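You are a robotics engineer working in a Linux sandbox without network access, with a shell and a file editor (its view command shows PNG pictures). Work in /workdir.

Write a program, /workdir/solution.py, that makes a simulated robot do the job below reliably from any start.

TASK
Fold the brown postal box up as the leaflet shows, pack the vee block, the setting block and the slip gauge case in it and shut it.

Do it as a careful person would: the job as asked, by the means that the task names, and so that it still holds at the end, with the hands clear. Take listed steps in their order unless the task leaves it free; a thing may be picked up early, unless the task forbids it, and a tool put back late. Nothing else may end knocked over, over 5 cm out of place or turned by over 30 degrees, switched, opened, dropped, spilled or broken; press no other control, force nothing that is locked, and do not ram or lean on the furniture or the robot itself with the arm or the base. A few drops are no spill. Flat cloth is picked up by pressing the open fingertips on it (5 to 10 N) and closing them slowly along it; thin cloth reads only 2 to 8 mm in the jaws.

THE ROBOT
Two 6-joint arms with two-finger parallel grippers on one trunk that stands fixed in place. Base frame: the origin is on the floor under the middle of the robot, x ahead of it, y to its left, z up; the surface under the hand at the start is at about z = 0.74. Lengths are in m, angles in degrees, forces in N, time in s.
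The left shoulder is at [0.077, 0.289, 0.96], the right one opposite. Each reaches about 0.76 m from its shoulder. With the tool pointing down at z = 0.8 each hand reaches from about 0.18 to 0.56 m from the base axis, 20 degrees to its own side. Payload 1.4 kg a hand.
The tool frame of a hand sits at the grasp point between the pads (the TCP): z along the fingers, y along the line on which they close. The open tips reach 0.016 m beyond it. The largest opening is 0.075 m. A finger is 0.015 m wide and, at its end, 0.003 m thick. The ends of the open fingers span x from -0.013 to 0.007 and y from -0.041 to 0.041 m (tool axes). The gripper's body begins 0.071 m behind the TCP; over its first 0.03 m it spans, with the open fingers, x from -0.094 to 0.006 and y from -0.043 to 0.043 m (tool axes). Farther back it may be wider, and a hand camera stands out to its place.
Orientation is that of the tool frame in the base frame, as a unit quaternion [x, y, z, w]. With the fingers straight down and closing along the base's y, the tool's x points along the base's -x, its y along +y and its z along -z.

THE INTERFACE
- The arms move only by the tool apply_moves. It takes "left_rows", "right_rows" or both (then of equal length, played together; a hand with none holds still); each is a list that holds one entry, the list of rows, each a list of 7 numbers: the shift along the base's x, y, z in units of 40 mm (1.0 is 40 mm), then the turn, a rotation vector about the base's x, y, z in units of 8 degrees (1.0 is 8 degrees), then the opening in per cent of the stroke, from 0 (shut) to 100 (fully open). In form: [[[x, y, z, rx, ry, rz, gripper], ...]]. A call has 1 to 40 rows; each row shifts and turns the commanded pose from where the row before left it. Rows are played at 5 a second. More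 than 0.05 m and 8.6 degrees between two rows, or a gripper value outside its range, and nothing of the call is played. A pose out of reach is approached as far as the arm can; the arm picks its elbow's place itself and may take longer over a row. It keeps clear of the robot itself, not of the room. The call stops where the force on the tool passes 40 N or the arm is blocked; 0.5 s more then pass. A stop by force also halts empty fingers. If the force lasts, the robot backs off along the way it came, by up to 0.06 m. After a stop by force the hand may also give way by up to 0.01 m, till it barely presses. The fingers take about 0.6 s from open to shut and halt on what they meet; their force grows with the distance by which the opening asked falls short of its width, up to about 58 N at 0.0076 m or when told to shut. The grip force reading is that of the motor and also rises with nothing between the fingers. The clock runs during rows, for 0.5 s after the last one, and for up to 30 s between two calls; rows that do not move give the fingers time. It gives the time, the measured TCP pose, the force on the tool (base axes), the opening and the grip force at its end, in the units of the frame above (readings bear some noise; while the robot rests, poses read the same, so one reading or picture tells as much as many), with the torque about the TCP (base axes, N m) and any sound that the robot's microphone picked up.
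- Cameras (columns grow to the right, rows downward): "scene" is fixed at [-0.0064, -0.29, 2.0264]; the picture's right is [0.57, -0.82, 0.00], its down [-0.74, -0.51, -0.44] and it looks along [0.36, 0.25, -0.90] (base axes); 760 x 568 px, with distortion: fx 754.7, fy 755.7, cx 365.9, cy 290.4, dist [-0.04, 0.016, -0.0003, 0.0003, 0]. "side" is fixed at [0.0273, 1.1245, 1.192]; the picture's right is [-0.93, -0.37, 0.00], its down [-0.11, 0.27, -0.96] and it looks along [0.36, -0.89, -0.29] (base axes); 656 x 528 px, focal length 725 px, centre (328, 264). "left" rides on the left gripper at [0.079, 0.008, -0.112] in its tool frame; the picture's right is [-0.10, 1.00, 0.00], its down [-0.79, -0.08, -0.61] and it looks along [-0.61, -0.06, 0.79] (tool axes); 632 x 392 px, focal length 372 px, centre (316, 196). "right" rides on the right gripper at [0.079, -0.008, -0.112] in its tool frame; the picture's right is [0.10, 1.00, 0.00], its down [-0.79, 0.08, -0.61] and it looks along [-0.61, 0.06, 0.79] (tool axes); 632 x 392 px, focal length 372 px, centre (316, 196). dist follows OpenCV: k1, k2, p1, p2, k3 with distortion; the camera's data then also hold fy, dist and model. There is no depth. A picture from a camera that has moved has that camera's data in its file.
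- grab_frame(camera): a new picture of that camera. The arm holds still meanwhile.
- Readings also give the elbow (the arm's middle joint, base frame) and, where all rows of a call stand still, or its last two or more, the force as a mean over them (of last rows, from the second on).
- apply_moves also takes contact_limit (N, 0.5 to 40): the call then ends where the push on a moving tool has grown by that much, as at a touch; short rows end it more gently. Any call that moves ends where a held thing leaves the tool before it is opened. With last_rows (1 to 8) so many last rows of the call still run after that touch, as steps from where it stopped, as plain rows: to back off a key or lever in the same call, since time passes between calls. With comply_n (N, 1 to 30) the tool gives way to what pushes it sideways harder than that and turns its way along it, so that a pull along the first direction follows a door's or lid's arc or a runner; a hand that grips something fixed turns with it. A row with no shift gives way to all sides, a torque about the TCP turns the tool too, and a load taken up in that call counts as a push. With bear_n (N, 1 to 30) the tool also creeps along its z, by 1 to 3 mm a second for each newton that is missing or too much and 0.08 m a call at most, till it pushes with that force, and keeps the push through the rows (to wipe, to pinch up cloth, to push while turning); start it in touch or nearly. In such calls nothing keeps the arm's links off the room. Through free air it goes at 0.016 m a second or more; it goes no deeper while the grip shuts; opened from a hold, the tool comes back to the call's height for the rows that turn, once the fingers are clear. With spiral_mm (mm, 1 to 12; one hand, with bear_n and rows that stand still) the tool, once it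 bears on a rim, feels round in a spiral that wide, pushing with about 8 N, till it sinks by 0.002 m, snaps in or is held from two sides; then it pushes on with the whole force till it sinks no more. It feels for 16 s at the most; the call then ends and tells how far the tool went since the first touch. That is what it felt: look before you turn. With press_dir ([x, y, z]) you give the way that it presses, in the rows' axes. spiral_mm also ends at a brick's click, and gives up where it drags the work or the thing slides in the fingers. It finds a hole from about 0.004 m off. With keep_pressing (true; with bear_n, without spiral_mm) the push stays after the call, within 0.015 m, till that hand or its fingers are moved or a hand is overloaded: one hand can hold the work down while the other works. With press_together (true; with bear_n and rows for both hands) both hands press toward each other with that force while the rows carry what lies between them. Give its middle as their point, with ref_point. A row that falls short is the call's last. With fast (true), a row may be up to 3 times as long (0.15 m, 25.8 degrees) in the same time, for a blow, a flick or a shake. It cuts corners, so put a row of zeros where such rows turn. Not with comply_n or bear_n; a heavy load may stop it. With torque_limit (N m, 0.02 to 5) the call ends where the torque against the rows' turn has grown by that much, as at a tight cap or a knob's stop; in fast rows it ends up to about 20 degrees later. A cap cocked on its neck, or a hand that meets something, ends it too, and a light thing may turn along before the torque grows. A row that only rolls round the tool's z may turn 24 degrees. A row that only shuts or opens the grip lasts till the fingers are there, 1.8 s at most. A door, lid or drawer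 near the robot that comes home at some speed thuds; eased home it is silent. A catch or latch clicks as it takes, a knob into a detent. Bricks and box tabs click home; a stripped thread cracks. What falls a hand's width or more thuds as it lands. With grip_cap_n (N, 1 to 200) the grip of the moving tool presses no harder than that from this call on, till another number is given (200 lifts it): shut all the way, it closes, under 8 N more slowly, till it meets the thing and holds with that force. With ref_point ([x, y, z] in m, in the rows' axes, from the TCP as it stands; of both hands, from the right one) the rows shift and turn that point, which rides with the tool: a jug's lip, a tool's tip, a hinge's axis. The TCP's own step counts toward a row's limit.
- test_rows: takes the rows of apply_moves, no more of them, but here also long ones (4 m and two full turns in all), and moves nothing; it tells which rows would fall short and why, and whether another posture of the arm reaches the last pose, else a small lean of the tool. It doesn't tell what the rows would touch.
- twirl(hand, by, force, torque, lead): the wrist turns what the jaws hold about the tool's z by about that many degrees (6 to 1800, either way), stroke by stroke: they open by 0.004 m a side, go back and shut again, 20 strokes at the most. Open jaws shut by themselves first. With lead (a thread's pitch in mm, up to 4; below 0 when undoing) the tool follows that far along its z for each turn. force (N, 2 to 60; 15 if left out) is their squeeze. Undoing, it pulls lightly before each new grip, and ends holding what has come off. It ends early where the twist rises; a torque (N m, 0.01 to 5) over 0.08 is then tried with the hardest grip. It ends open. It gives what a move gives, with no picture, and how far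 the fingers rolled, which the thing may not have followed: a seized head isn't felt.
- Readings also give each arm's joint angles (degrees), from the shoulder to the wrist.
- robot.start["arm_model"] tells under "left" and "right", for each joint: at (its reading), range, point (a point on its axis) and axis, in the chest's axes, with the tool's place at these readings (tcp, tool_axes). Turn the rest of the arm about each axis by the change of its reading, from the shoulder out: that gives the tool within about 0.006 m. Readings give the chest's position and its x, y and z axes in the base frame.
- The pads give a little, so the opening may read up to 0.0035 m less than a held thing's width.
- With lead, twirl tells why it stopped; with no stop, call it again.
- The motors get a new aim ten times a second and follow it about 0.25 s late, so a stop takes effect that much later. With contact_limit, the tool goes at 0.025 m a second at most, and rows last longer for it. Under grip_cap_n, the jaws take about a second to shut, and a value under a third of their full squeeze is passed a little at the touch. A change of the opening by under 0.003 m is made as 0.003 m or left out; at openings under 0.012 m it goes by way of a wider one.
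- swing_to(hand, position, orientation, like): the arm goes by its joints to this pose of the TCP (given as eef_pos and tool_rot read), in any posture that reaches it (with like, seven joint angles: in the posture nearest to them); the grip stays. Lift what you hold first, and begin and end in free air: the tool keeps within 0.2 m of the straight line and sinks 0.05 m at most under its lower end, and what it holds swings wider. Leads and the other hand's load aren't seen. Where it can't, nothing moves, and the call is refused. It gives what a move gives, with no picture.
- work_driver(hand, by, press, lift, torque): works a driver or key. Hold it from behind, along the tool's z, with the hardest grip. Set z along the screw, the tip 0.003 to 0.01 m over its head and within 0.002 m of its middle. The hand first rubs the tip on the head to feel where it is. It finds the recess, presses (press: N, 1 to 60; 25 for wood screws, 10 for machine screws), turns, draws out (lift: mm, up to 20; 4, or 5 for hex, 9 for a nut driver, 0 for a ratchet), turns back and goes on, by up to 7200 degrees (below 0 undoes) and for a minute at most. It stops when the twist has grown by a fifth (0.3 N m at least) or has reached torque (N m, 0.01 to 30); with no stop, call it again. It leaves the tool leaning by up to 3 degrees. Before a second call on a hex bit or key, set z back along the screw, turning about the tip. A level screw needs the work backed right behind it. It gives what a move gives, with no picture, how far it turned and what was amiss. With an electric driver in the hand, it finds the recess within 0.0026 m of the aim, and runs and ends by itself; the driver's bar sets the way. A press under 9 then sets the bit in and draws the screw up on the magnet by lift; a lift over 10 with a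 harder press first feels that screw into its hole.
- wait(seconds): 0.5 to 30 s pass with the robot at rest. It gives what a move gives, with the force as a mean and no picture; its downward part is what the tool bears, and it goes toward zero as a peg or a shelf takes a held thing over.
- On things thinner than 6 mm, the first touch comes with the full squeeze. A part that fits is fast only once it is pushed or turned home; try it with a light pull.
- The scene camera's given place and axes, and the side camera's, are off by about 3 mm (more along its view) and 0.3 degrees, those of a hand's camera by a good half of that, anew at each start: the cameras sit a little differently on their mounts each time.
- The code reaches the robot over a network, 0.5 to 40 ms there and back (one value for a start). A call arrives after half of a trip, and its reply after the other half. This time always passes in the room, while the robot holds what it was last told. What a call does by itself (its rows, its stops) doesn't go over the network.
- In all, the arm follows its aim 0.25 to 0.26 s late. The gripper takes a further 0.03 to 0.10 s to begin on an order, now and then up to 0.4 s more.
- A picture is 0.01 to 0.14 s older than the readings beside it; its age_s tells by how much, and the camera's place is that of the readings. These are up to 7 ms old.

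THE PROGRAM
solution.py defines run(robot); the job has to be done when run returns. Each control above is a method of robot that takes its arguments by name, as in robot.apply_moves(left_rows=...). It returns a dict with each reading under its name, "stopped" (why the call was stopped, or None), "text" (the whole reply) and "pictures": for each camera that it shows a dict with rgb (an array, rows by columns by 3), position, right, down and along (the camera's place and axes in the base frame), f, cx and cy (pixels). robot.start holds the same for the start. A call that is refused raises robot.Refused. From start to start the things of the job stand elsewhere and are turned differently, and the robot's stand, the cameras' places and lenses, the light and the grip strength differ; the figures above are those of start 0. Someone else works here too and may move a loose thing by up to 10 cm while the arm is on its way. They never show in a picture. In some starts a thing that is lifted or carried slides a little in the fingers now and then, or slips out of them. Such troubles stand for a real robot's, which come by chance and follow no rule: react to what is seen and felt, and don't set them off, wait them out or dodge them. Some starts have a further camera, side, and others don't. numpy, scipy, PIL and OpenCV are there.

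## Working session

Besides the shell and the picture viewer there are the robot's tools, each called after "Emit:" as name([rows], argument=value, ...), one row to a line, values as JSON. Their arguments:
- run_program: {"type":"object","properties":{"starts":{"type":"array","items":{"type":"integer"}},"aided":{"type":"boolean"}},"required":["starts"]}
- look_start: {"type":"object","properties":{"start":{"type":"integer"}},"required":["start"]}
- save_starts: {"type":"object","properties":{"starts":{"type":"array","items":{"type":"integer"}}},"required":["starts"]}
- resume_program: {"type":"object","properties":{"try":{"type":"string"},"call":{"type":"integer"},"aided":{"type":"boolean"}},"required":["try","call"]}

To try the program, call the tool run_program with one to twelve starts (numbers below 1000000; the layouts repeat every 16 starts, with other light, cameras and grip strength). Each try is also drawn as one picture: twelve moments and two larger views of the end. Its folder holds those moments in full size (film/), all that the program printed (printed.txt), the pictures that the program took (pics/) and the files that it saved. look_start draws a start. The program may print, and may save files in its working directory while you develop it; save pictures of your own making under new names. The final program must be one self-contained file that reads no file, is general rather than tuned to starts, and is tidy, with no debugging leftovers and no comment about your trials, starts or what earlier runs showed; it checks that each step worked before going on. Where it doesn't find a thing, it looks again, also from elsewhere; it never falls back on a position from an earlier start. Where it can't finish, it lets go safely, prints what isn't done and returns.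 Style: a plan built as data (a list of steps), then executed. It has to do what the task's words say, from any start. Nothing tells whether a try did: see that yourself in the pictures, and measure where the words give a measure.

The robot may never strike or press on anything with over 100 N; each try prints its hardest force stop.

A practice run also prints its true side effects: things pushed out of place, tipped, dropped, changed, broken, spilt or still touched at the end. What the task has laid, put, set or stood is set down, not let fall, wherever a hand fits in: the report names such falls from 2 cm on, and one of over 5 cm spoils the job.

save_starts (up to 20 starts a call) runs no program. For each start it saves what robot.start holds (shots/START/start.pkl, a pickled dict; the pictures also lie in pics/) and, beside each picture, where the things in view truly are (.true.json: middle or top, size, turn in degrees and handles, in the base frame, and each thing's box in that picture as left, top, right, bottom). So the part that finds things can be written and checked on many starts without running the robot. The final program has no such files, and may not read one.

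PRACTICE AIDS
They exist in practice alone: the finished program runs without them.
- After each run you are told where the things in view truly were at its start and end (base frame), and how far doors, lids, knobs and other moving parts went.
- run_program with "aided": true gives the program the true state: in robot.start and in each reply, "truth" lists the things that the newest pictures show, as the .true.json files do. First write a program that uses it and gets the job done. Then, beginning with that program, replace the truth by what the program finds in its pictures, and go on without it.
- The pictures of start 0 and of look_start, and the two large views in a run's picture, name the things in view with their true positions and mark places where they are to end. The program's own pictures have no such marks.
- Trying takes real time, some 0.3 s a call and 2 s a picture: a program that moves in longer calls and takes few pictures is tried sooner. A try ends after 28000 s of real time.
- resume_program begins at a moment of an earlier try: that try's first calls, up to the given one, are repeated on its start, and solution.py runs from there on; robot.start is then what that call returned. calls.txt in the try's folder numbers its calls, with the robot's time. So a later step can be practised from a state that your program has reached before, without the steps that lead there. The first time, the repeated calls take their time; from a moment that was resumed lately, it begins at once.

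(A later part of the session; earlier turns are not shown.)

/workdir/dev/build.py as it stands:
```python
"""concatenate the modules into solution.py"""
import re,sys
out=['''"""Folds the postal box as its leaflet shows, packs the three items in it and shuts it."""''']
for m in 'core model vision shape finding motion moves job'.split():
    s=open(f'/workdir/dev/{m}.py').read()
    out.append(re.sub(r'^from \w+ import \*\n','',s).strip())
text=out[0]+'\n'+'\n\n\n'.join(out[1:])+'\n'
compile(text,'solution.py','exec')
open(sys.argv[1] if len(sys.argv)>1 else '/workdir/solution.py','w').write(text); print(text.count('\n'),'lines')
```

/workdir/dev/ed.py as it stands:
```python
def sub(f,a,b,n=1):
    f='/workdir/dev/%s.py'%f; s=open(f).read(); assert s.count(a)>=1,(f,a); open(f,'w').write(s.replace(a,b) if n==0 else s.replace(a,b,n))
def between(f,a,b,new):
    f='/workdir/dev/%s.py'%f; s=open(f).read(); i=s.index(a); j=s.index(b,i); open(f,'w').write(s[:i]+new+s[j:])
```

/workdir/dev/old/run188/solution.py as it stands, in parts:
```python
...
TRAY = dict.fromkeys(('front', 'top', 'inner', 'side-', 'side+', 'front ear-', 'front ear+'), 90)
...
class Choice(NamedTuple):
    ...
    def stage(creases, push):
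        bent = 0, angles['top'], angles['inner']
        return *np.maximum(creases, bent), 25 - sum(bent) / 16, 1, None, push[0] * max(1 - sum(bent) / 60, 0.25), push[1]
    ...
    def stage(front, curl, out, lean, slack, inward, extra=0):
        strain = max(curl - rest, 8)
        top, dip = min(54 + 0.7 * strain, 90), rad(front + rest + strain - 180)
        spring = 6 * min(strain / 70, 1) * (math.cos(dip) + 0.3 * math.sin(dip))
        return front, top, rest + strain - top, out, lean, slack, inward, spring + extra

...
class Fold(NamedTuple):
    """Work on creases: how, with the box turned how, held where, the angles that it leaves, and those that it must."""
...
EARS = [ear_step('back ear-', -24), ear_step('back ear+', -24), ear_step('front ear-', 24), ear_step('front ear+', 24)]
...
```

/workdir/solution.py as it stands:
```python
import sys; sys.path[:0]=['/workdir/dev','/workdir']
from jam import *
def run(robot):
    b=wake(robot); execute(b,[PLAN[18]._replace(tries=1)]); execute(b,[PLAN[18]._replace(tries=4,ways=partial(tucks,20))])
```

```bash
cd /workdir/dev && python3 - <<'E'
from ed import sub
sub('moves',"""        stage(first, 180 - first, lever, 1, 16, 0.5), stage(first, 180 - first, lever, 1, 1, 2), stage(77, 118, min(lever, 22), 0.7, 0, 3),
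        stage(87, 122, 21, 0.35, 0, 3), stage(89, 135, 22, 0.15, 1, 1), stage(90, 146, 25, 0.1, 2, -1),
        stage(90, 154, 27, 0, 3.5, -1, 1)], (36, 30, 24), ending)""","""        stage(first, 180 - first, lever, 1, 16, 0.5), stage(first, 180 - first, lever, 1, 1, 2),
        stage(77, 118, min(lever, 22), 0.7, 0, 3), stage(87, 122, 21, 0.35, 0, 3), stage(89, 135, 22, 0.15, 1, 1),
        stage(90, 146, 25, 0.1, 2, -1), stage(90, 154, 27, 0, 3.5, -1, 1)], (36, 30, 24), ending)""")
sub('moves','''fingers so that they drive its tabs into the slots."""''','''fingers so that they drive its tabs into the slots. The inner finger sets out `lever` mm from the crease."""''')
sub('job',"""    Fold('roll the inner wall over', partial(tucks, 27), (15,), partial(pins, (-20, 0, 20), (40, 60, 88), (0, 25), 16), TRAY,
         lambda a: a['front'] > 80, TRAY, EARS)]""","""    tuck_step('roll the inner wall over', 27, tries=1, vital=False),
    tuck_step('if it jams, roll it from near its crease', 20, tries=3, vital=False),
    tuck_step('if it still jams, roll it from in between', 24)]""")
sub('job',"""PIN_BACK = partial(pins""","""def tuck_step(what, lever, **how):
    pin = partial(pins, (-20, 0, 20), (40, 60, 88), (0, 25), 16)
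    return Fold(what, partial(tucks, lever), (15,), pin, TRAY, lambda a: a['front'] > 80, TRAY, EARS, **how)


PIN_BACK = partial(pins""")
E
cd .. && timeout 300 python3 dev/mock.py 5 12 | grep -v '^left'; timeout 200 python3 dev/half.py 4 18 19 20 | grep -v '^left' | grep -c "\[\] done"; python3 dev/build.py && awk 'length>140' solution.py; python3 -c "import solution; print(len(solution.PLAN))" && mkdir -p dev/old/run195 && cp dev/{core,model,vision,shape,finding,motion,moves,job}.py solution.py dev/old/run195/; grep -nE "open\(|pickle|truth|sys\.|import " solution.py | head -20
```

```text
5 moves 5 aside 6 1 tight [] | [] LEFT [] t=846 real=51
12 moves 5 aside 4 0 tight [' 1 merit 97 #83 (400,130,'] | [] LEFT [] t=811 real=44
12
2358 lines
36
2:import math
3:import re
4:from collections import Counter
5:from contextlib import suppress
6:from functools import lru_cache, partial
7:from itertools import product
8:from typing import Callable, NamedTuple
10:import cv2
11:import numpy as np
12:from scipy.ndimage import map_coordinates
13:from scipy.sparse.csgraph import dijkstra
14:from scipy.spatial.distance import cdist
15:from scipy.spatial.transform import Rotation
```

Emit:
run_program(starts=[32000,32019,32036,32053,32072,32090,32108,32125,32142,32159,32162,32177])

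```text
start 32000: the program ran to its end; ended at 1178 s after 523 calls; force stops 0; side effects: none; picture: runs/195_start32000/film.png
truly, at the start (base frame, m): brown postal box middle [0.37, 0.101, 0.741], turned 39.0 degrees; vee block middle [0.513, -0.14, 0.752], turned -109.0 degrees; brown postal box inside top [0.369, 0.102, 0.743], turned 39.0 degrees; setting block middle [0.63, -0.214, 0.75], turned -19.0 degrees; slip gauge case middle [0.442, -0.224, 0.751], turned 87.0 degrees; brown postal box left side middle [0.292, 0.038, 0.741], turned to 0.0 degrees (shut 90.0, open 0.0); brown postal box back wall middle [0.314, 0.171, 0.741], turned to -0.0 degrees (shut 90.0, open 0.0); brown postal box left back ear middle [0.236, 0.108, 0.741], turned to 0.0 degrees (shut 90.0, open 0.0); brown postal box front wall middle [0.427, 0.03, 0.741], turned to -0.0 degrees (shut 90.0, open 0.0); brown postal box left front ear middle [0.349, -0.034, 0.741], turned to 0.0 degrees (shut 90.0, open 0.0); brown postal box wall top middle [0.441, 0.012, 0.741], turned to 0.0 degrees (shut 90.0, open 0.0); brown postal box right side middle [0.449, 0.163, 0.741], turned to 0.0 degrees (shut 90.0, open 0.0); brown postal box inner wall middle [0.455, -0.005, 0.741], turned to 0.0 degrees (shut 90.0, open 0.0); brown postal box lid middle [0.26, 0.238, 0.741], turned to 0.0 degrees (shut 90.0, open 0.0); brown postal box left lid wing middle [0.188, 0.183, 0.741], turned to 0.0 degrees (shut 90.0, open 0.0); brown postal box right back ear middle [0.393, 0.233, 0.741], turned to 0.0 degrees (shut 90.0, open 0.0)
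truly, at the end (base frame, m): brown postal box middle [0.39, 0.061, 0.741], turned -11.0 degrees; vee block middle [0.419, 0.035, 0.755], turned -94.0 degrees; brown postal box inside top [0.39, 0.063, 0.743], turned -11.0 degrees; setting block middle [0.358, 0.043, 0.753], turned -12.0 degrees; slip gauge case middle [0.395, 0.097, 0.754], turned -11.0 degrees; brown postal box left back ear middle [0.345, 0.139, 0.759], turned to 89.4 degrees (shut 90.0, open 0.0); brown postal box back wall middle [0.403, 0.132, 0.761], turned to 86.9 degrees (shut 90.0, open 0.0); brown postal box wall top middle [0.376, -0.006, 0.779], turned to 90.3 degrees (shut 90.0, open 0.0); brown postal box left lid wing middle [0.316, 0.081, 0.762], turned to 93.9 degrees (shut 90.0, open 0.0); brown postal box front wall middle [0.376, -0.01, 0.761], turned to 89.2 degrees (shut 90.0, open 0.0); brown postal box left side middle [0.31, 0.076, 0.761], turned to 92.0 degrees (shut 90.0, open 0.0); brown postal box left front ear middle [0.32, 0.005, 0.759], turned to 89.5 degrees (shut 90.0, open 0.0); brown postal box right back ear middle [0.461, 0.117, 0.759], turned to 89.4 degrees (shut 90.0, open 0.0); brown postal box inner wall middle [0.377, -0.003, 0.761], turned to 88.6 degrees (shut 90.0, open 0.0); brown postal box lid middle [0.391, 0.068, 0.776], turned to 95.9 degrees (shut 90.0, open 0.0); brown postal box lid flap middle [0.378, 0.002, 0.758], turned to 83.4 degrees (shut 90.0, open 0.0)
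truly, parts that move: brown postal box left side turns from 90 (shut) to 0 (open) degrees: 0 at the start, -0.8 to 153 on the way, 92 at the end; brown postal box back wall turns from 90 (shut) to 0 (open) degrees: -0 at the start, -0.3 to 90.7 on the way, 86.9 at the end; brown postal box left back ear turns from 90 (shut) to 0 (open) degrees: 0 at the start, -51.2 to 89.4 on the way, 89.4 at the end; brown postal box front wall turns from 90 (shut) to 0 (open) degrees: -0 at the start, -0.1 to 90.7 on the way, 89.2 at the end; brown postal box left front ear turns from 90 (shut) to 0 (open) degrees: 0 at the start, -48.4 to 90 on the way, 89.5 at the end; brown postal box wall top turns from 90 (shut) to 0 (open) degrees: 0 at the start, 0 to 98.5 on the way, 90.3 at the end; brown postal box right side turns from 90 (shut) to 0 (open) degrees: 0 at the start, 0 to 152.4 on the way, 92 at the end; brown postal box inner wall turns from 90 (shut) to 0 (open) degrees: 0 at the start, 0 to 115.2 on the way, 88.6 at the end

start 32019: the program ran to its end; ended at 1099 s after 506 calls; force stops 0; side effects: none; picture: runs/195_start32019/film.png
truly, at the start (base frame, m): brown postal box middle [0.397, 0.093, 0.741], turned -73.0 degrees; vee block middle [0.354, -0.113, 0.752], turned 177.0 degrees; brown postal box inside top [0.398, 0.093, 0.743], turned -73.0 degrees; setting block middle [0.438, -0.135, 0.75], turned -26.0 degrees; slip gauge case middle [0.566, -0.158, 0.751], turned -71.0 degrees; brown postal box inner wall middle [0.267, 0.054, 0.741], turned to -0.0 degrees (shut 90.0, open 0.0); brown postal box wall top middle [0.288, 0.06, 0.741], turned to -0.0 degrees (shut 90.0, open 0.0); brown postal box front wall middle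 [0.31, 0.066, 0.741], turned to -0.0 degrees (shut 90.0, open 0.0); brown postal box right front ear middle [0.338, -0.03, 0.741], turned to 0.0 degrees (shut 90.0, open 0.0); brown postal box left front ear middle [0.28, 0.162, 0.741], turned to -0.0 degrees (shut 90.0, open 0.0); brown postal box left side middle [0.368, 0.189, 0.741], turned to 0.0 degrees (shut 90.0, open 0.0); brown postal box right side middle [0.426, -0.004, 0.741], turned to 0.0 degrees (shut 90.0, open 0.0); brown postal box back wall middle [0.484, 0.119, 0.741], turned to -0.0 degrees (shut 90.0, open 0.0); brown postal box left back ear middle [0.454, 0.215, 0.741], turned to 0.0 degrees (shut 90.0, open 0.0); brown postal box right back ear middle [0.512, 0.022, 0.741], turned to 0.0 degrees (shut 90.0, open 0.0); brown postal box lid middle [0.566, 0.143, 0.741], turned to -0.0 degrees (shut 90.0, open 0.0)
truly, at the end (base frame, m): brown postal box middle [0.442, 0.067, 0.741], turned -13.0 degrees; vee block middle [0.474, 0.038, 0.755], turned -103.0 degrees; brown postal box inside top [0.442, 0.069, 0.743], turned -13.0 degrees; setting block middle [0.403, 0.048, 0.753], turned -13.0 degrees; slip gauge case middle [0.452, 0.108, 0.754], turned -10.0 degrees; brown postal box left back ear middle [0.4, 0.147, 0.759], turned to 89.4 degrees (shut 90.0, open 0.0); brown postal box back wall middle [0.458, 0.138, 0.761], turned to 86.7 degrees (shut 90.0, open 0.0); brown postal box left lid wing middle [0.369, 0.089, 0.764], turned to 93.9 degrees (shut 90.0, open 0.0); brown postal box left side middle [0.363, 0.086, 0.761], turned to 92.0 degrees (shut 90.0, open 0.0); brown postal box wall top middle [0.426, 0.001, 0.779], turned to 90.1 degrees (shut 90.0, open 0.0); brown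 postal box left front ear middle [0.37, 0.014, 0.759], turned to 89.5 degrees (shut 90.0, open 0.0); brown postal box front wall middle [0.425, -0.003, 0.761], turned to 89.2 degrees (shut 90.0, open 0.0); brown postal box lid middle [0.443, 0.074, 0.778], turned to 94.0 degrees (shut 90.0, open 0.0); brown postal box inner wall middle [0.427, 0.004, 0.761], turned to 88.8 degrees (shut 90.0, open 0.0); brown postal box lid flap middle [0.428, 0.009, 0.763], turned to 85.2 degrees (shut 90.0, open 0.0); brown postal box right back ear middle [0.515, 0.121, 0.76], turned to 89.3 degrees (shut 90.0, open 0.0)
truly, parts that move: brown postal box inner wall turns from 90 (shut) to 0 (open) degrees: -0 at the start, -0 to 111.6 on the way, 88.8 at the end; brown postal box wall top turns from 90 (shut) to 0 (open) degrees: -0 at the start, -0 to 98.2 on the way, 90.1 at the end; brown postal box front wall turns from 90 (shut) to 0 (open) degrees: -0 at the start, -0 to 90.7 on the way, 89.2 at the end; brown postal box right front ear turns from 90 (shut) to 0 (open) degrees: 0 at the start, -51 to 90 on the way, 89.5 at the end; brown postal box left front ear turns from 90 (shut) to 0 (open) degrees: -0 at the start, -64 to 90 on the way, 89.5 at the end; brown postal box left side turns from 90 (shut) to 0 (open) degrees: 0 at the start, 0 to 155.9 on the way, 92 at the end; brown postal box right side turns from 90 (shut) to 0 (open) degrees: 0 at the start, 0 to 152.1 on the way, 90.3 at the end; brown postal box back wall turns from 90 (shut) to 0 (open) degrees: -0 at the start, -0.1 to 90.7 on the way, 86.7 at the end

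start 32036: the program ran to its end; ended at 1174 s after 533 calls; force stops 0; side effects: none; picture: runs/195_start32036/film.png
truly, at the start (base frame, m): brown postal box middle [0.377, 0.148, 0.741], turned -55.0 degrees; vee block middle [0.652, -0.135, 0.752], turned -51.0 degrees; brown postal box inside top [0.378, 0.149, 0.743], turned -55.0 degrees; setting block middle [0.594, -0.062, 0.75], turned -152.0 degrees; slip gauge case middle [0.717, -0.023, 0.751], turned 67.0 degrees; brown postal box left front ear middle [0.244, 0.177, 0.741], turned to 0.0 degrees (shut 90.0, open 0.0); brown postal box right front ear middle [0.36, 0.013, 0.741], turned to 0.0 degrees (shut 90.0, open 0.0); brown postal box left side middle [0.319, 0.23, 0.741], turned to 0.0 degrees (shut 90.0, open 0.0); brown postal box front wall middle [0.303, 0.096, 0.741], turned to -0.0 degrees (shut 90.0, open 0.0); brown postal box wall top middle [0.284, 0.083, 0.741], turned to 0.0 degrees (shut 90.0, open 0.0); brown postal box inner wall middle [0.266, 0.07, 0.741], turned to 0.0 degrees (shut 90.0, open 0.0); brown postal box left back ear middle [0.393, 0.282, 0.741], turned to 0.0 degrees (shut 90.0, open 0.0); brown postal box back wall middle [0.451, 0.2, 0.741], turned to -0.0 degrees (shut 90.0, open 0.0); brown postal box right side middle [0.435, 0.066, 0.741], turned to 0.0 degrees (shut 90.0, open 0.0); brown postal box right back ear middle [0.508, 0.118, 0.741], turned to 0.0 degrees (shut 90.0, open 0.0); brown postal box left lid wing middle [0.471, 0.326, 0.741], turned to 0.0 degrees (shut 90.0, open 0.0)
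truly, at the end (base frame, m): brown postal box middle [0.453, 0.072, 0.741], turned -14.0 degrees; vee block middle [0.485, 0.04, 0.755], turned -104.0 degrees; brown postal box inside top [0.454, 0.074, 0.743], turned -14.0 degrees; setting block middle [0.425, 0.056, 0.753], turned 171.0 degrees; slip gauge case middle [0.463, 0.111, 0.754], turned -13.0 degrees; brown postal box left back ear middle [0.413, 0.153, 0.76], turned to 89.3 degrees (shut 90.0, open 0.0); brown postal box back wall middle [0.471, 0.143, 0.761], turned to 86.9 degrees (shut 90.0, open 0.0); brown postal box left lid wing middle [0.381, 0.096, 0.762], turned to 92.6 degrees (shut 90.0, open 0.0); brown postal box left side middle [0.375, 0.092, 0.761], turned to 91.4 degrees (shut 90.0, open 0.0); brown postal box lid middle [0.455, 0.079, 0.776], turned to 95.6 degrees (shut 90.0, open 0.0); brown postal box wall top middle [0.437, 0.006, 0.779], turned to 89.5 degrees (shut 90.0, open 0.0); brown postal box left front ear middle [0.381, 0.02, 0.76], turned to 89.5 degrees (shut 90.0, open 0.0); brown postal box front wall middle [0.436, 0.002, 0.761], turned to 89.2 degrees (shut 90.0, open 0.0); brown postal box right back ear middle [0.528, 0.124, 0.76], turned to 89.3 degrees (shut 90.0, open 0.0); brown postal box inner wall middle [0.438, 0.009, 0.761], turned to 89.5 degrees (shut 90.0, open 0.0); brown postal box lid flap middle [0.439, 0.014, 0.759], turned to 83.7 degrees (shut 90.0, open 0.0)
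truly, parts that move: brown postal box left front ear turns from 90 (shut) to 0 (open) degrees: 0 at the start, -34.5 to 92.9 on the way, 89.5 at the end; brown postal box right front ear turns from 90 (shut) to 0 (open) degrees: 0 at the start, -59.4 to 91.9 on the way, 89.5 at the end; brown postal box left side turns from 90 (shut) to 0 (open) degrees: 0 at the start, 0 to 149 on the way, 91.4 at the end; brown postal box front wall turns from 90 (shut) to 0 (open) degrees: -0 at the start, -0 to 90.7 on the way, 89.2 at the end; brown postal box wall top turns from 90 (shut) to 0 (open) degrees: 0 at the start, 0 to 97.9 on the way, 89.5 at the end; brown postal box inner wall turns from 90 (shut) to 0 (open) degrees: 0 at the start, 0 to 111.1 on the way, 89.5 at the end; brown postal box left back ear turns from 90 (shut) to 0 (open) degrees: 0 at the start, -29.9 to 89.3 on the way, 89.3 at the end; brown postal box back wall turns from 90 (shut) to 0 (open) degrees: -0 at the start, -0.1 to 90.7 on the way, 86.9 at the end
roll the inner wall over: the inner wall did not come down

start 32053: the program ran to its end; ended at 1228 s after 562 calls; force stops 0; side effects: none; picture: runs/195_start32053/film.png
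truly, at the start (base frame, m): brown postal box middle [0.327, 0.159, 0.741], turned 156.0 degrees; vee block middle [0.552, 0.074, 0.752], turned 115.0 degrees; brown postal box inside top [0.326, 0.157, 0.743], turned 156.0 degrees; setting block middle [0.387, -0.158, 0.75], turned -143.0 degrees; slip gauge case middle [0.68, 0.029, 0.751], turned -40.0 degrees; brown postal box right side middle [0.235, 0.2, 0.741], turned to 0.0 degrees (shut 90.0, open 0.0); brown postal box back wall middle [0.29, 0.076, 0.741], turned to -0.0 degrees (shut 90.0, open 0.0); brown postal box front wall middle [0.364, 0.242, 0.741], turned to -0.0 degrees (shut 90.0, open 0.0); brown postal box right back ear middle [0.199, 0.117, 0.741], turned to 0.0 degrees (shut 90.0, open 0.0); brown postal box right front ear middle [0.272, 0.284, 0.741], turned to 0.0 degrees (shut 90.0, open 0.0); brown postal box wall top middle [0.373, 0.262, 0.741], turned to -0.0 degrees (shut 90.0, open 0.0); brown postal box left side middle [0.419, 0.118, 0.741], turned to 0.0 degrees (shut 90.0, open 0.0); brown postal box inner wall middle [0.382, 0.283, 0.741], turned to 0.0 degrees (shut 90.0, open 0.0); brown postal box left back ear middle [0.382, 0.036, 0.741], turned to 0.0 degrees (shut 90.0, open 0.0); brown postal box left front ear middle [0.456, 0.202, 0.741], turned to -0.0 degrees (shut 90.0, open 0.0); brown postal box lid middle [0.255, -0.002, 0.741], turned to -0.0 degrees (shut 90.0, open 0.0)
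truly, at the end (base frame, m): brown postal box middle [0.401, 0.07, 0.741], turned -14.0 degrees; vee block middle [0.429, 0.034, 0.755], turned 77.0 degrees; brown postal box inside top [0.402, 0.071, 0.743], turned -14.0 degrees; setting block middle [0.364, 0.059, 0.753], turned 166.0 degrees; slip gauge case middle [0.403, 0.111, 0.754], turned -14.0 degrees; box leaflet middle [0.566, 0.438, 0.873], turned -69.0 degrees; brown postal box left back ear middle [0.36, 0.15, 0.76], turned to 89.4 degrees (shut 90.0, open 0.0); brown postal box back wall middle [0.419, 0.14, 0.761], turned to 86.9 degrees (shut 90.0, open 0.0); brown postal box left lid wing middle [0.329, 0.093, 0.762], turned to 93.3 degrees (shut 90.0, open 0.0); brown postal box left side middle [0.323, 0.089, 0.761], turned to 91.8 degrees (shut 90.0, open 0.0); brown postal box wall top middle [0.385, 0.003, 0.779], turned to 89.5 degrees (shut 90.0, open 0.0); brown postal box lid middle [0.403, 0.077, 0.776], turned to 95.8 degrees (shut 90.0, open 0.0); brown postal box front wall middle [0.384, 0.0, 0.761], turned to 89.2 degrees (shut 90.0, open 0.0); brown postal box left front ear middle [0.329, 0.017, 0.76], turned to 89.5 degrees (shut 90.0, open 0.0); brown postal box inner wall middle [0.386, 0.007, 0.761], turned to 89.4 degrees (shut 90.0, open 0.0); brown postal box lid flap middle [0.387, 0.011, 0.758], turned to 83.6 degrees (shut 90.0, open 0.0)
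truly, parts that move: brown postal box right side turns from 90 (shut) to 0 (open) degrees: 0 at the start, -0.1 to 153.7 on the way, 91 at the end; brown postal box back wall turns from 90 (shut) to 0 (open) degrees: -0 at the start, -0.2 to 90.7 on the way, 86.9 at the end; brown postal box front wall turns from 90 (shut) to 0 (open) degrees: -0 at the start, -0 to 90.7 on the way, 89.2 at the end; brown postal box right back ear turns from 90 (shut) to 0 (open) degrees: 0 at the start, -54 to 89.3 on the way, 89.3 at the end; brown postal box right front ear turns from 90 (shut) to 0 (open) degrees: 0 at the start, -55.1 to 90.2 on the way, 89.5 at the end; brown postal box wall top turns from 90 (shut) to 0 (open) degrees: -0 at the start, -0 to 97.9 on the way, 89.5 at the end; brown postal box left side turns from 90 (shut) to 0 (open) degrees: 0 at the start, -0.5 to 151.5 on the way, 91.8 at the end; brown postal box inner wall turns from 90 (shut) to 0 (open) degrees: 0 at the start, 0 to 111.5 on the way, 89.4 at the end

start 32072: the program ran to its end; ended at 1107 s after 510 calls; force stops 0; side effects: none; picture: runs/195_start32072/film.png
truly, at the start (base frame, m): brown postal box middle [0.4, 0.185, 0.741], turned 11.0 degrees; vee block middle [0.441, -0.069, 0.752], turned -178.0 degrees; brown postal box inside top [0.4, 0.187, 0.743], turned 11.0 degrees; setting block middle [0.628, 0.003, 0.75], turned -154.0 degrees; slip gauge case middle [0.62, 0.161, 0.751], turned 163.0 degrees; brown postal box left back ear middle [0.284, 0.255, 0.741], turned to 0.0 degrees (shut 90.0, open 0.0); brown postal box left lid wing middle [0.277, 0.344, 0.741], turned to 0.0 degrees (shut 90.0, open 0.0); brown postal box back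 wall middle [0.383, 0.274, 0.741], turned to -0.0 degrees (shut 90.0, open 0.0); brown postal box left side middle [0.301, 0.166, 0.741], turned to 0.0 degrees (shut 90.0, open 0.0); brown postal box lid middle [0.367, 0.358, 0.741], turned to 0.0 degrees (shut 90.0, open 0.0); brown postal box lid flap middle [0.352, 0.438, 0.741], turned to 0.0 degrees (shut 90.0, open 0.0); brown postal box right back ear middle [0.482, 0.292, 0.741], turned to 0.0 degrees (shut 90.0, open 0.0); brown postal box left front ear middle [0.318, 0.076, 0.741], turned to 0.0 degrees (shut 90.0, open 0.0); brown postal box right lid wing middle [0.456, 0.378, 0.741], turned to 0.0 degrees (shut 90.0, open 0.0); brown postal box front wall middle [0.417, 0.096, 0.741], turned to -0.0 degrees (shut 90.0, open 0.0); brown postal box right side middle [0.499, 0.204, 0.741], turned to 0.0 degrees (shut 90.0, open 0.0)
truly, at the end (base frame, m): brown postal box middle [0.398, 0.091, 0.741], turned -12.0 degrees; vee block middle [0.434, 0.06, 0.755], turned 80.0 degrees; brown postal box inside top [0.398, 0.092, 0.743], turned -12.0 degrees; setting block middle [0.36, 0.07, 0.753], turned 168.0 degrees; slip gauge case middle [0.407, 0.133, 0.754], turned 170.0 degrees; brown postal box left back ear middle [0.354, 0.17, 0.759], turned to 89.4 degrees (shut 90.0, open 0.0); box leaflet middle [0.582, 0.471, 0.873], turned -46.0 degrees; brown postal box back wall middle [0.413, 0.162, 0.761], turned to 87.5 degrees (shut 90.0, open 0.0); brown postal box left lid wing middle [0.324, 0.111, 0.762], turned to 91.7 degrees (shut 90.0, open 0.0); brown postal box left side middle [0.319, 0.107, 0.761], turned to 92.0 degrees (shut 90.0, open 0.0); brown postal box right back ear middle [0.471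, 0.146, 0.76], turned to 89.3 degrees (shut 90.0, open 0.0); brown postal box lid middle [0.399, 0.097, 0.776], turned to 95.3 degrees (shut 90.0, open 0.0); brown postal box wall top middle [0.384, 0.024, 0.779], turned to 89.7 degrees (shut 90.0, open 0.0); brown postal box front wall middle [0.383, 0.02, 0.761], turned to 89.2 degrees (shut 90.0, open 0.0); brown postal box left front ear middle [0.328, 0.035, 0.759], turned to 89.5 degrees (shut 90.0, open 0.0); brown postal box inner wall middle [0.385, 0.027, 0.761], turned to 89.2 degrees (shut 90.0, open 0.0)
truly, parts that move: brown postal box left back ear turns from 90 (shut) to 0 (open) degrees: 0 at the start, -27.4 to 89.4 on the way, 89.4 at the end; brown postal box left lid wing turns from 90 (shut) to 0 (open) degrees: 0 at the start, 0 to 137.5 on the way, 91.7 at the end; brown postal box back wall turns from 90 (shut) to 0 (open) degrees: -0 at the start, -0.2 to 90.7 on the way, 87.5 at the end; brown postal box left side turns from 90 (shut) to 0 (open) degrees: 0 at the start, -0.8 to 143.9 on the way, 92 at the end; brown postal box lid turns from 90 (shut) to 0 (open) degrees: 0 at the start, -1.4 to 95.3 on the way, 95.3 at the end; brown postal box lid flap turns from 90 (shut) to 0 (open) degrees: 0 at the start, -1.4 to 115 on the way, 84.1 at the end; brown postal box right back ear turns from 90 (shut) to 0 (open) degrees: 0 at the start, -40 to 89.3 on the way, 89.3 at the end; brown postal box left front ear turns from 90 (shut) to 0 (open) degrees: 0 at the start, -30.2 to 92.9 on the way, 89.5 at the end

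start 32090: the program ran to its end; ended at 1114 s after 525 calls; force stops 0; side effects: none; picture: runs/195_start32090/film.png
truly, at the start (base frame, m): brown postal box middle [0.454, 0.24, 0.741], turned -18.0 degrees; vee block middle [0.722, 0.026, 0.752], turned 140.0 degrees; brown postal box inside top [0.455, 0.242, 0.743], turned -18.0 degrees; setting block middle [0.466, -0.09, 0.75], turned 66.0 degrees; slip gauge case middle [0.558, 0.012, 0.751], turned 5.0 degrees; brown postal box left side middle [0.358, 0.271, 0.741], turned to 0.0 degrees (shut 90.0, open 0.0); brown postal box left front ear middle [0.33, 0.184, 0.741], turned to 0.0 degrees (shut 90.0, open 0.0); brown postal box left back ear middle [0.387, 0.357, 0.741], turned to 0.0 degrees (shut 90.0, open 0.0); brown postal box front wall middle [0.426, 0.154, 0.741], turned to -0.0 degrees (shut 90.0, open 0.0); brown postal box back wall middle [0.482, 0.326, 0.741], turned to -0.0 degrees (shut 90.0, open 0.0); brown postal box wall top middle [0.419, 0.132, 0.741], turned to 0.0 degrees (shut 90.0, open 0.0); brown postal box inner wall middle [0.412, 0.112, 0.741], turned to 0.0 degrees (shut 90.0, open 0.0); brown postal box left lid wing middle [0.423, 0.438, 0.741], turned to 0.0 degrees (shut 90.0, open 0.0); brown postal box lid middle [0.509, 0.408, 0.741], turned to 0.0 degrees (shut 90.0, open 0.0); brown postal box right side middle [0.55, 0.209, 0.741], turned to 0.0 degrees (shut 90.0, open 0.0); brown postal box right front ear middle [0.521, 0.122, 0.741], turned to 0.0 degrees (shut 90.0, open 0.0)
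truly, at the end (base frame, m): brown postal box middle [0.396, 0.129, 0.741], turned 15.0 degrees; vee block middle [0.787, 0.002, 0.752], turned 140.0 degrees; brown postal box inside top [0.396, 0.131, 0.743], turned 15.0 degrees; setting block middle [0.466, -0.09, 0.75], turned 66.0 degrees; slip gauge case middle [0.534, -0.175, 0.751], turned 15.0 degrees; brown postal box lid flap middle [0.339, 0.342, 0.84], turned to 62.6 degrees (shut 90.0, open 0.0); brown postal box left lid wing middle [0.282, 0.263, 0.806], turned to 93.8 degrees (shut 90.0, open 0.0); brown postal box lid middle [0.354, 0.287, 0.793], turned to -0.2 degrees (shut 90.0, open 0.0); brown postal box right lid wing middle [0.429, 0.302, 0.806], turned to 92.4 degrees (shut 90.0, open 0.0); brown postal box back wall middle [0.373, 0.215, 0.751], turned to 29.5 degrees (shut 90.0, open 0.0); brown postal box left back ear middle [0.321, 0.181, 0.76], turned to 87.0 degrees (shut 90.0, open 0.0); brown postal box right back ear middle [0.436, 0.213, 0.76], turned to 83.6 degrees (shut 90.0, open 0.0); brown postal box left side middle [0.318, 0.109, 0.761], turned to 92.0 degrees (shut 90.0, open 0.0); brown postal box right side middle [0.475, 0.15, 0.761], turned to 90.0 degrees (shut 90.0, open 0.0); brown postal box wall top middle [0.414, 0.063, 0.779], turned to 91.4 degrees (shut 90.0, open 0.0); brown postal box inner wall middle [0.413, 0.067, 0.761], turned to 87.5 degrees (shut 90.0, open 0.0)
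truly, parts that move: brown postal box left side turns from 90 (shut) to 0 (open) degrees: 0 at the start, -0.7 to 148.6 on the way, 92 at the end; brown postal box left front ear turns from 90 (shut) to 0 (open) degrees: 0 at the start, -34.3 to 90 on the way, 89.5 at the end; brown postal box left back ear turns from 90 (shut) to 0 (open) degrees: 0 at the start, -28.5 to 88.3 on the way, 87 at the end; brown postal box front wall turns from 90 (shut) to 0 (open) degrees: -0 at the start, -0.1 to 90.7 on the way, 89.2 at the end; brown postal box back wall turns from 90 (shut) to 0 (open) degrees: -0 at the start, -0.2 to 71.1 on the way, 29.5 at the end; brown postal box wall top turns from 90 (shut) to 0 (open) degrees: 0 at the start, 0 to 97.5 on the way, 91.4 at the end; brown postal box inner wall turns from 90 (shut) to 0 (open) degrees: 0 at the start, 0 to 107.4 on the way, 87.5 at the end; brown postal box left lid wing turns from 90 (shut) to 0 (open) degrees: 0 at the start, -0.4 to 141.7 on the way, 93.8 at the end
bring the vee block within reach: the vee block is out of reach
bring the vee block within reach: the vee block is out of reach
bring the vee block within reach: the vee block is out of reach
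bring the vee block within reach: the vee block is out of reach
bring the vee block within reach: the vee block is out of reach
bring the vee block within reach: the vee block is out of reach
bring the vee block within reach: the vee block is out of reach
pack the vee block: the vee block is out of reach
pack the vee block: the vee block is out of reach
pack the vee block: the vee block is out of reach
pack the vee block: the vee block is out of reach
pack the vee block: the vee block is out of reach
pack the vee block: the vee block is out of reach
pack the vee block: the vee block is out of reach
pack the vee block: the vee block is out of reach
pack the vee block: the vee block is out of reach
pack the vee block: the vee block is out of reach
pack the vee block: the vee block is out of reach
pack the vee block: the vee block is out of reach
pack the vee block: the vee block is out of reach
pack the vee block: the vee block is out of reach
not done: pack the vee block
not done: pack the setting block
not done: pack the slip gauge case
not done: shut the lid

start 32108: the program ran to its end; ended at 1565 s after 674 calls; force stops 0; side effects: none; picture: runs/195_start32108/film.png
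truly, at the start (base frame, m): brown postal box middle [0.358, 0.067, 0.741], turned -76.0 degrees; vee block middle [0.475, -0.22, 0.752], turned 118.0 degrees; brown postal box inside top [0.36, 0.067, 0.743], turned -76.0 degrees; setting block middle [0.633, -0.103, 0.75], turned 36.0 degrees; slip gauge case middle [0.507, -0.126, 0.751], turned 161.0 degrees; brown postal box front wall middle [0.27, 0.044, 0.741], turned to -0.0 degrees (shut 90.0, open 0.0); brown postal box wall top middle [0.249, 0.039, 0.741], turned to -0.0 degrees (shut 90.0, open 0.0); brown postal box inner wall middle [0.227, 0.033, 0.741], turned to 0.0 degrees (shut 90.0, open 0.0); brown postal box left front ear middle [0.245, 0.141, 0.741], turned to 0.0 degrees (shut 90.0, open 0.0); brown postal box left side middle [0.333, 0.164, 0.741], turned to 0.0 degrees (shut 90.0, open 0.0); brown postal box right front ear middle [0.295, -0.053, 0.741], turned to 0.0 degrees (shut 90.0, open 0.0); brown postal box right side middle [0.383, -0.031, 0.741], turned to 0.0 degrees (shut 90.0, open 0.0); brown postal box back wall middle [0.446, 0.089, 0.741], turned to -0.0 degrees (shut 90.0, open 0.0); brown postal box left back ear middle [0.421, 0.186, 0.741], turned to 0.0 degrees (shut 90.0, open 0.0); brown postal box right back ear middle [0.471, -0.008, 0.741], turned to 0.0 degrees (shut 90.0, open 0.0); brown postal box lid middle [0.529, 0.111, 0.741], turned to 0.0 degrees (shut 90.0, open 0.0)
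truly, at the end (base frame, m): brown postal box middle [0.392, -0.023, 0.741], turned -12.0 degrees; vee block middle [0.423, -0.027, 0.755], turned 81.0 degrees; brown postal box inside top [0.392, -0.022, 0.743], turned -12.0 degrees; setting block middle [0.349, -0.007, 0.753], turned -26.0 degrees; slip gauge case middle [0.401, 0.022, 0.754], turned 166.0 degrees; brown postal box wall top middle [0.378, -0.091, 0.779], turned to 89.6 degrees (shut 90.0, open 0.0); brown postal box lid flap middle [0.417, 0.099, 0.907], turned to 62.2 degrees (shut 90.0, open 0.0); brown postal box left front ear middle [0.322, -0.079, 0.759], turned to 89.5 degrees (shut 90.0, open 0.0); brown postal box front wall middle [0.377, -0.094, 0.761], turned to 89.2 degrees (shut 90.0, open 0.0); brown postal box inner wall middle [0.379, -0.087, 0.761], turned to 89.3 degrees (shut 90.0, open 0.0); brown postal box left lid wing middle [0.335, 0.094, 0.84], turned to 80.3 degrees (shut 90.0, open 0.0); brown postal box right front ear middle [0.434, -0.102, 0.759], turned to 89.5 degrees (shut 90.0, open 0.0); brown postal box lid middle [0.415, 0.09, 0.834], turned to 24.4 degrees (shut 90.0, open 0.0); brown postal box left side middle [0.313, -0.007, 0.761], turned to 92.0 degrees (shut 90.0, open 0.0); brown postal box right side middle [0.471, -0.04, 0.761], turned to 92.0 degrees (shut 90.0, open 0.0); brown postal box right lid wing middle [0.487, 0.063, 0.84], turned to 94.5 degrees (shut 90.0, open 0.0)
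truly, parts that move: brown postal box front wall turns from 90 (shut) to 0 (open) degrees: -0 at the start, -0 to 90.7 on the way, 89.2 at the end; brown postal box wall top turns from 90 (shut) to 0 (open) degrees: -0 at the start, -0 to 97.9 on the way, 89.6 at the end; brown postal box inner wall turns from 90 (shut) to 0 (open) degrees: 0 at the start, 0 to 113.5 on the way, 89.3 at the end; brown postal box left front ear turns from 90 (shut) to 0 (open) degrees: 0 at the start, -35.7 to 90 on the way, 89.5 at the end; brown postal box left side turns from 90 (shut) to 0 (open) degrees: 0 at the start, -0.4 to 145.1 on the way, 92 at the end; brown postal box right front ear turns from 90 (shut) to 0 (open) degrees: 0 at the start, -65.1 to 90 on the way, 89.5 at the end; brown postal box right side turns from 90 (shut) to 0 (open) degrees: 0 at the start, -0.1 to 156.2 on the way, 92 at the end; brown postal box back wall turns from 90 (shut) to 0 (open) degrees: -0 at the start, -0.2 to 90.7 on the way, 77.8 at the end
not done: shut the lid

start 32125: the program ran to its end; ended at 1131 s after 530 calls; force stops 2, the hardest at 40 N; side effects: none; picture: runs/195_start32125/film.png
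truly, at the start (base frame, m): brown postal box middle [0.387, 0.067, 0.741], turned -58.0 degrees; vee block middle [0.435, -0.087, 0.752], turned -70.0 degrees; brown postal box inside top [0.389, 0.067, 0.743], turned -58.0 degrees; setting block middle [0.521, -0.191, 0.75], turned 27.0 degrees; slip gauge case middle [0.309, -0.175, 0.751], turned -102.0 degrees; brown postal box left front ear middle [0.257, 0.103, 0.741], turned to 0.0 degrees (shut 90.0, open 0.0); brown postal box front wall middle [0.31, 0.019, 0.741], turned to -0.0 degrees (shut 90.0, open 0.0); brown postal box wall top middle [0.291, 0.007, 0.741], turned to 0.0 degrees (shut 90.0, open 0.0); brown postal box inner wall middle [0.273, -0.005, 0.741], turned to 0.0 degrees (shut 90.0, open 0.0); brown postal box right front ear middle [0.363, -0.067, 0.741], turned to 0.0 degrees (shut 90.0, open 0.0); brown postal box left side middle [0.334, 0.152, 0.741], turned to 0.0 degrees (shut 90.0, open 0.0); brown postal box right side middle [0.441, -0.019, 0.741], turned to 0.0 degrees (shut 90.0, open 0.0); brown postal box left back ear middle [0.411, 0.199, 0.741], turned to 0.0 degrees (shut 90.0, open 0.0); brown postal box back wall middle [0.465, 0.114, 0.741], turned to -0.0 degrees (shut 90.0, open 0.0); brown postal box right back ear middle [0.517, 0.029, 0.741], turned to 0.0 degrees (shut 90.0, open 0.0); brown postal box left lid wing middle [0.491, 0.238, 0.741], turned to 0.0 degrees (shut 90.0, open 0.0)
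truly, at the end (base frame, m): brown postal box middle [0.398, 0.072, 0.741], turned -13.0 degrees; vee block middle [0.428, 0.037, 0.755], turned -103.0 degrees; brown postal box inside top [0.398, 0.073, 0.743], turned -13.0 degrees; setting block middle [0.366, 0.055, 0.753], turned -13.0 degrees; slip gauge case middle [0.399, 0.116, 0.754], turned -12.0 degrees; brown postal box left back ear middle [0.355, 0.152, 0.759], turned to 89.4 degrees (shut 90.0, open 0.0); brown postal box back wall middle [0.414, 0.143, 0.761], turned to 86.9 degrees (shut 90.0, open 0.0); brown postal box left lid wing middle [0.324, 0.094, 0.762], turned to 91.5 degrees (shut 90.0, open 0.0); brown postal box left side middle [0.319, 0.09, 0.761], turned to 92.0 degrees (shut 90.0, open 0.0); brown postal box wall top middle [0.382, 0.005, 0.78], turned to 89.1 degrees (shut 90.0, open 0.0); brown postal box right back ear middle [0.471, 0.125, 0.76], turned to 89.2 degrees (shut 90.0, open 0.0); brown postal box lid middle [0.399, 0.079, 0.776], turned to 95.9 degrees (shut 90.0, open 0.0); brown postal box front wall middle [0.381, 0.002, 0.761], turned to 89.2 degrees (shut 90.0, open 0.0); brown postal box left front ear middle [0.326, 0.018, 0.759], turned to 89.5 degrees (shut 90.0, open 0.0); brown postal box inner wall middle [0.383, 0.009, 0.761], turned to 89.8 degrees (shut 90.0, open 0.0); brown postal box lid flap middle [0.384, 0.013, 0.758], turned to 83.5 degrees (shut 90.0, open 0.0)
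truly, parts that move: brown postal box left front ear turns from 90 (shut) to 0 (open) degrees: 0 at the start, -27.3 to 93.3 on the way, 89.5 at the end; brown postal box front wall turns from 90 (shut) to 0 (open) degrees: -0 at the start, -0.1 to 90.7 on the way, 89.2 at the end; brown postal box wall top turns from 90 (shut) to 0 (open) degrees: 0 at the start, 0 to 98.8 on the way, 89.1 at the end; brown postal box inner wall turns from 90 (shut) to 0 (open) degrees: 0 at the start, 0 to 112.6 on the way, 89.8 at the end; brown postal box right front ear turns from 90 (shut) to 0 (open) degrees: 0 at the start, -36.6 to 89.9 on the way, 89.5 at the end; brown postal box left side turns from 90 (shut) to 0 (open) degrees: 0 at the start, 0 to 143.4 on the way, 92 at the end; brown postal box right side turns from 90 (shut) to 0 (open) degrees: 0 at the start, -0.1 to 148 on the way, 89.8 at the end; brown postal box left back ear turns from 90 (shut) to 0 (open) degrees: 0 at the start, -21.3 to 89.4 on the way, 89.4 at the end
lift the back ear-: stopped in row 11 (left hand): the force on the tool passed its limit at 40 N (the readings are from after the stop); the commanded pose is now the measured one
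roll the inner wall over: the right hand fell short
turn the wing+ in: stopped in row 7 (right hand): the force on the tool passed its limit at 40 N (the readings are from after the stop); the commanded pose is now the measured one

start 32142: the program ran to its end; ended at 1092 s after 502 calls; force stops 0; side effects: none; picture: runs/195_start32142/film.png
truly, at the start (base frame, m): brown postal box middle [0.39, 0.076, 0.741], turned -26.0 degrees; vee block middle [0.65, -0.035, 0.752], turned -4.0 degrees; brown postal box inside top [0.391, 0.077, 0.743], turned -26.0 degrees; setting block middle [0.526, -0.017, 0.75], turned -84.0 degrees; slip gauge case middle [0.524, -0.2, 0.751], turned -46.0 degrees; brown postal box inner wall middle [0.331, -0.046, 0.741], turned to 0.0 degrees (shut 90.0, open 0.0); brown postal box right front ear middle [0.44, -0.051, 0.741], turned to 0.0 degrees (shut 90.0, open 0.0); brown postal box left side middle [0.299, 0.12, 0.741], turned to 0.0 degrees (shut 90.0, open 0.0); brown postal box left front ear middle [0.259, 0.038, 0.741], turned to 0.0 degrees (shut 90.0, open 0.0); brown postal box wall top middle [0.34, -0.026, 0.741], turned to 0.0 degrees (shut 90.0, open 0.0); brown postal box front wall middle [0.35, -0.006, 0.741], turned to -0.0 degrees (shut 90.0, open 0.0); brown postal box left back ear middle [0.339, 0.201, 0.741], turned to 0.0 degrees (shut 90.0, open 0.0); brown postal box back wall middle [0.43, 0.157, 0.741], turned to -0.0 degrees (shut 90.0, open 0.0); brown postal box right side middle [0.48, 0.032, 0.741], turned to 0.0 degrees (shut 90.0, open 0.0); brown postal box left lid wing middle [0.387, 0.277, 0.741], turned to 0.0 degrees (shut 90.0, open 0.0); brown postal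 box lid middle [0.467, 0.234, 0.741], turned to 0.0 degrees (shut 90.0, open 0.0)
truly, at the end (base frame, m): brown postal box middle [0.396, 0.07, 0.741], turned -11.0 degrees; vee block middle [0.428, 0.038, 0.755], turned -99.0 degrees; brown postal box inside top [0.396, 0.071, 0.743], turned -11.0 degrees; setting block middle [0.358, 0.046, 0.753], turned 167.0 degrees; slip gauge case middle [0.41, 0.106, 0.754], turned -11.0 degrees; brown postal box left back ear middle [0.351, 0.148, 0.759], turned to 89.4 degrees (shut 90.0, open 0.0); brown postal box back wall middle [0.41, 0.141, 0.761], turned to 86.9 degrees (shut 90.0, open 0.0); brown postal box left lid wing middle [0.322, 0.09, 0.762], turned to 93.2 degrees (shut 90.0, open 0.0); brown postal box left side middle [0.317, 0.086, 0.761], turned to 92.0 degrees (shut 90.0, open 0.0); brown postal box right back ear middle [0.468, 0.125, 0.76], turned to 89.3 degrees (shut 90.0, open 0.0); brown postal box wall top middle [0.383, 0.003, 0.779], turned to 91.5 degrees (shut 90.0, open 0.0); brown postal box lid middle [0.397, 0.077, 0.776], turned to 95.8 degrees (shut 90.0, open 0.0); brown postal box front wall middle [0.382, -0.001, 0.761], turned to 89.2 degrees (shut 90.0, open 0.0); brown postal box left front ear middle [0.326, 0.014, 0.759], turned to 89.5 degrees (shut 90.0, open 0.0); brown postal box inner wall middle [0.383, 0.006, 0.761], turned to 87.5 degrees (shut 90.0, open 0.0); brown postal box lid flap middle [0.384, 0.011, 0.758], turned to 83.5 degrees (shut 90.0, open 0.0)
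truly, parts that move: brown postal box inner wall turns from 90 (shut) to 0 (open) degrees: 0 at the start, 0 to 109.7 on the way, 87.5 at the end; brown postal box right front ear turns from 90 (shut) to 0 (open) degrees: 0 at the start, -44.2 to 89.9 on the way, 89.5 at the end; brown postal box left side turns from 90 (shut) to 0 (open) degrees: 0 at the start, -0.7 to 150.8 on the way, 92 at the end; brown postal box left front ear turns from 90 (shut) to 0 (open) degrees: 0 at the start, -43 to 89.9 on the way, 89.5 at the end; brown postal box wall top turns from 90 (shut) to 0 (open) degrees: 0 at the start, 0 to 97.9 on the way, 91.5 at the end; brown postal box front wall turns from 90 (shut) to 0 (open) degrees: -0 at the start, -0.1 to 90.7 on the way, 89.2 at the end; brown postal box left back ear turns from 90 (shut) to 0 (open) degrees: 0 at the start, -46 to 89.4 on the way, 89.4 at the end; brown postal box back wall turns from 90 (shut) to 0 (open) degrees: -0 at the start, -0.2 to 90.7 on the way, 86.9 at the end

start 32159: the program ran to its end; ended at 1046 s after 468 calls; force stops 0; side effects: none; picture: runs/195_start32159/film.png
truly, at the start (base frame, m): brown postal box middle [0.428, 0.008, 0.741], turned -45.0 degrees; vee block middle [0.608, -0.138, 0.752], turned -61.0 degrees; brown postal box inside top [0.429, 0.009, 0.743], turned -45.0 degrees; setting block middle [0.703, -0.279, 0.75], turned 60.0 degrees; slip gauge case middle [0.664, -0.053, 0.751], turned 60.0 degrees; brown postal box right front ear middle [0.434, -0.128, 0.741], turned to 0.0 degrees (shut 90.0, open 0.0); brown postal box inner wall middle [0.332, -0.087, 0.741], turned to -0.0 degrees (shut 90.0, open 0.0); brown postal box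 wall top middle [0.348, -0.071, 0.741], turned to -0.0 degrees (shut 90.0, open 0.0); brown postal box front wall middle [0.364, -0.056, 0.741], turned to -0.0 degrees (shut 90.0, open 0.0); brown postal box left front ear middle [0.292, 0.015, 0.741], turned to 0.0 degrees (shut 90.0, open 0.0); brown postal box left side middle [0.357, 0.08, 0.741], turned to 0.0 degrees (shut 90.0, open 0.0); brown postal box right side middle [0.499, -0.063, 0.741], turned to 0.0 degrees (shut 90.0, open 0.0); brown postal box left back ear middle [0.422, 0.143, 0.741], turned to 0.0 degrees (shut 90.0, open 0.0); brown postal box back wall middle [0.493, 0.072, 0.741], turned to -0.0 degrees (shut 90.0, open 0.0); brown postal box right back ear middle [0.563, 0.0, 0.741], turned to 0.0 degrees (shut 90.0, open 0.0); brown postal box left lid wing middle [0.491, 0.199, 0.741], turned to 0.0 degrees (shut 90.0, open 0.0)
truly, at the end (base frame, m): brown postal box middle [0.435, 0.072, 0.741], turned -12.0 degrees; vee block middle [0.465, 0.038, 0.755], turned -101.0 degrees; brown postal box inside top [0.436, 0.073, 0.743], turned -12.0 degrees; setting block middle [0.393, 0.05, 0.753], turned -12.0 degrees; slip gauge case middle [0.446, 0.105, 0.754], turned -12.0 degrees; brown postal box left back ear middle [0.392, 0.151, 0.76], turned to 89.4 degrees (shut 90.0, open 0.0); brown postal box back wall middle [0.45, 0.142, 0.761], turned to 87.5 degrees (shut 90.0, open 0.0); brown postal box left lid wing middle [0.362, 0.092, 0.762], turned to 94.0 degrees (shut 90.0, open 0.0); brown postal box left side middle [0.356, 0.088, 0.761], turned to 91.8 degrees (shut 90.0, open 0.0); brown postal box wall top middle [0.421, 0.004, 0.779], turned to 91.8 degrees (shut 90.0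, open 0.0); brown postal box lid middle [0.437, 0.078, 0.776], turned to 95.4 degrees (shut 90.0, open 0.0); brown postal box left front ear middle [0.365, 0.017, 0.76], turned to 89.5 degrees (shut 90.0, open 0.0); brown postal box right back ear middle [0.508, 0.126, 0.76], turned to 89.3 degrees (shut 90.0, open 0.0); brown postal box front wall middle [0.42, 0.001, 0.761], turned to 89.2 degrees (shut 90.0, open 0.0); brown postal box inner wall middle [0.422, 0.008, 0.76], turned to 87.1 degrees (shut 90.0, open 0.0); brown postal box lid flap middle [0.423, 0.013, 0.758], turned to 84.1 degrees (shut 90.0, open 0.0)
truly, parts that move: brown postal box right front ear turns from 90 (shut) to 0 (open) degrees: 0 at the start, -36 to 90 on the way, 89.5 at the end; brown postal box inner wall turns from 90 (shut) to 0 (open) degrees: -0 at the start, -0 to 113.5 on the way, 87.1 at the end; brown postal box wall top turns from 90 (shut) to 0 (open) degrees: -0 at the start, -0 to 97.9 on the way, 91.8 at the end; brown postal box front wall turns from 90 (shut) to 0 (open) degrees: -0 at the start, -0 to 90.7 on the way, 89.2 at the end; brown postal box left front ear turns from 90 (shut) to 0 (open) degrees: 0 at the start, -35.8 to 90 on the way, 89.5 at the end; brown postal box left side turns from 90 (shut) to 0 (open) degrees: 0 at the start, 0 to 150 on the way, 91.8 at the end; brown postal box right side turns from 90 (shut) to 0 (open) degrees: 0 at the start, -0.1 to 149.4 on the way, 89.8 at the end; brown postal box left back ear turns from 90 (shut) to 0 (open) degrees: 0 at the start, -34.3 to 90.1 on the way, 89.4 at the end

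start 32162: the program ran to its end; ended at 1145 s after 510 calls; force stops 0; side effects: none; picture: runs/195_start32162/film.png
truly, at the start (base frame, m): brown postal box middle [0.536, 0.079, 0.741], turned 134.0 degrees; vee block middle [0.641, -0.195, 0.752], turned 4.0 degrees; brown postal box inside top [0.535, 0.078, 0.743], turned 134.0 degrees; setting block middle [0.576, -0.114, 0.75], turned 121.0 degrees; slip gauge case middle [0.718, -0.002, 0.751], turned 96.0 degrees; brown postal box lid flap middle [0.352, -0.101, 0.741], turned to -0.0 degrees (shut 90.0, open 0.0); brown postal box right back ear middle [0.402, 0.088, 0.741], turned to 0.0 degrees (shut 90.0, open 0.0); brown postal box right side middle [0.466, 0.151, 0.741], turned to 0.0 degrees (shut 90.0, open 0.0); brown postal box lid middle [0.41, -0.044, 0.741], turned to -0.0 degrees (shut 90.0, open 0.0); brown postal box right lid wing middle [0.345, 0.019, 0.741], turned to 0.0 degrees (shut 90.0, open 0.0); brown postal box left lid wing middle [0.472, -0.111, 0.741], turned to 0.0 degrees (shut 90.0, open 0.0); brown postal box right front ear middle [0.532, 0.215, 0.741], turned to -0.0 degrees (shut 90.0, open 0.0); brown postal box back wall middle [0.471, 0.015, 0.741], turned to -0.0 degrees (shut 90.0, open 0.0); brown postal box left back ear middle [0.542, -0.056, 0.741], turned to 0.0 degrees (shut 90.0, open 0.0); brown postal box front wall middle [0.601, 0.142, 0.741], turned to -0.0 degrees (shut 90.0, open 0.0); brown postal box wall top middle [0.617, 0.158, 0.741], turned to -0.0 degrees (shut 90.0, open 0.0)
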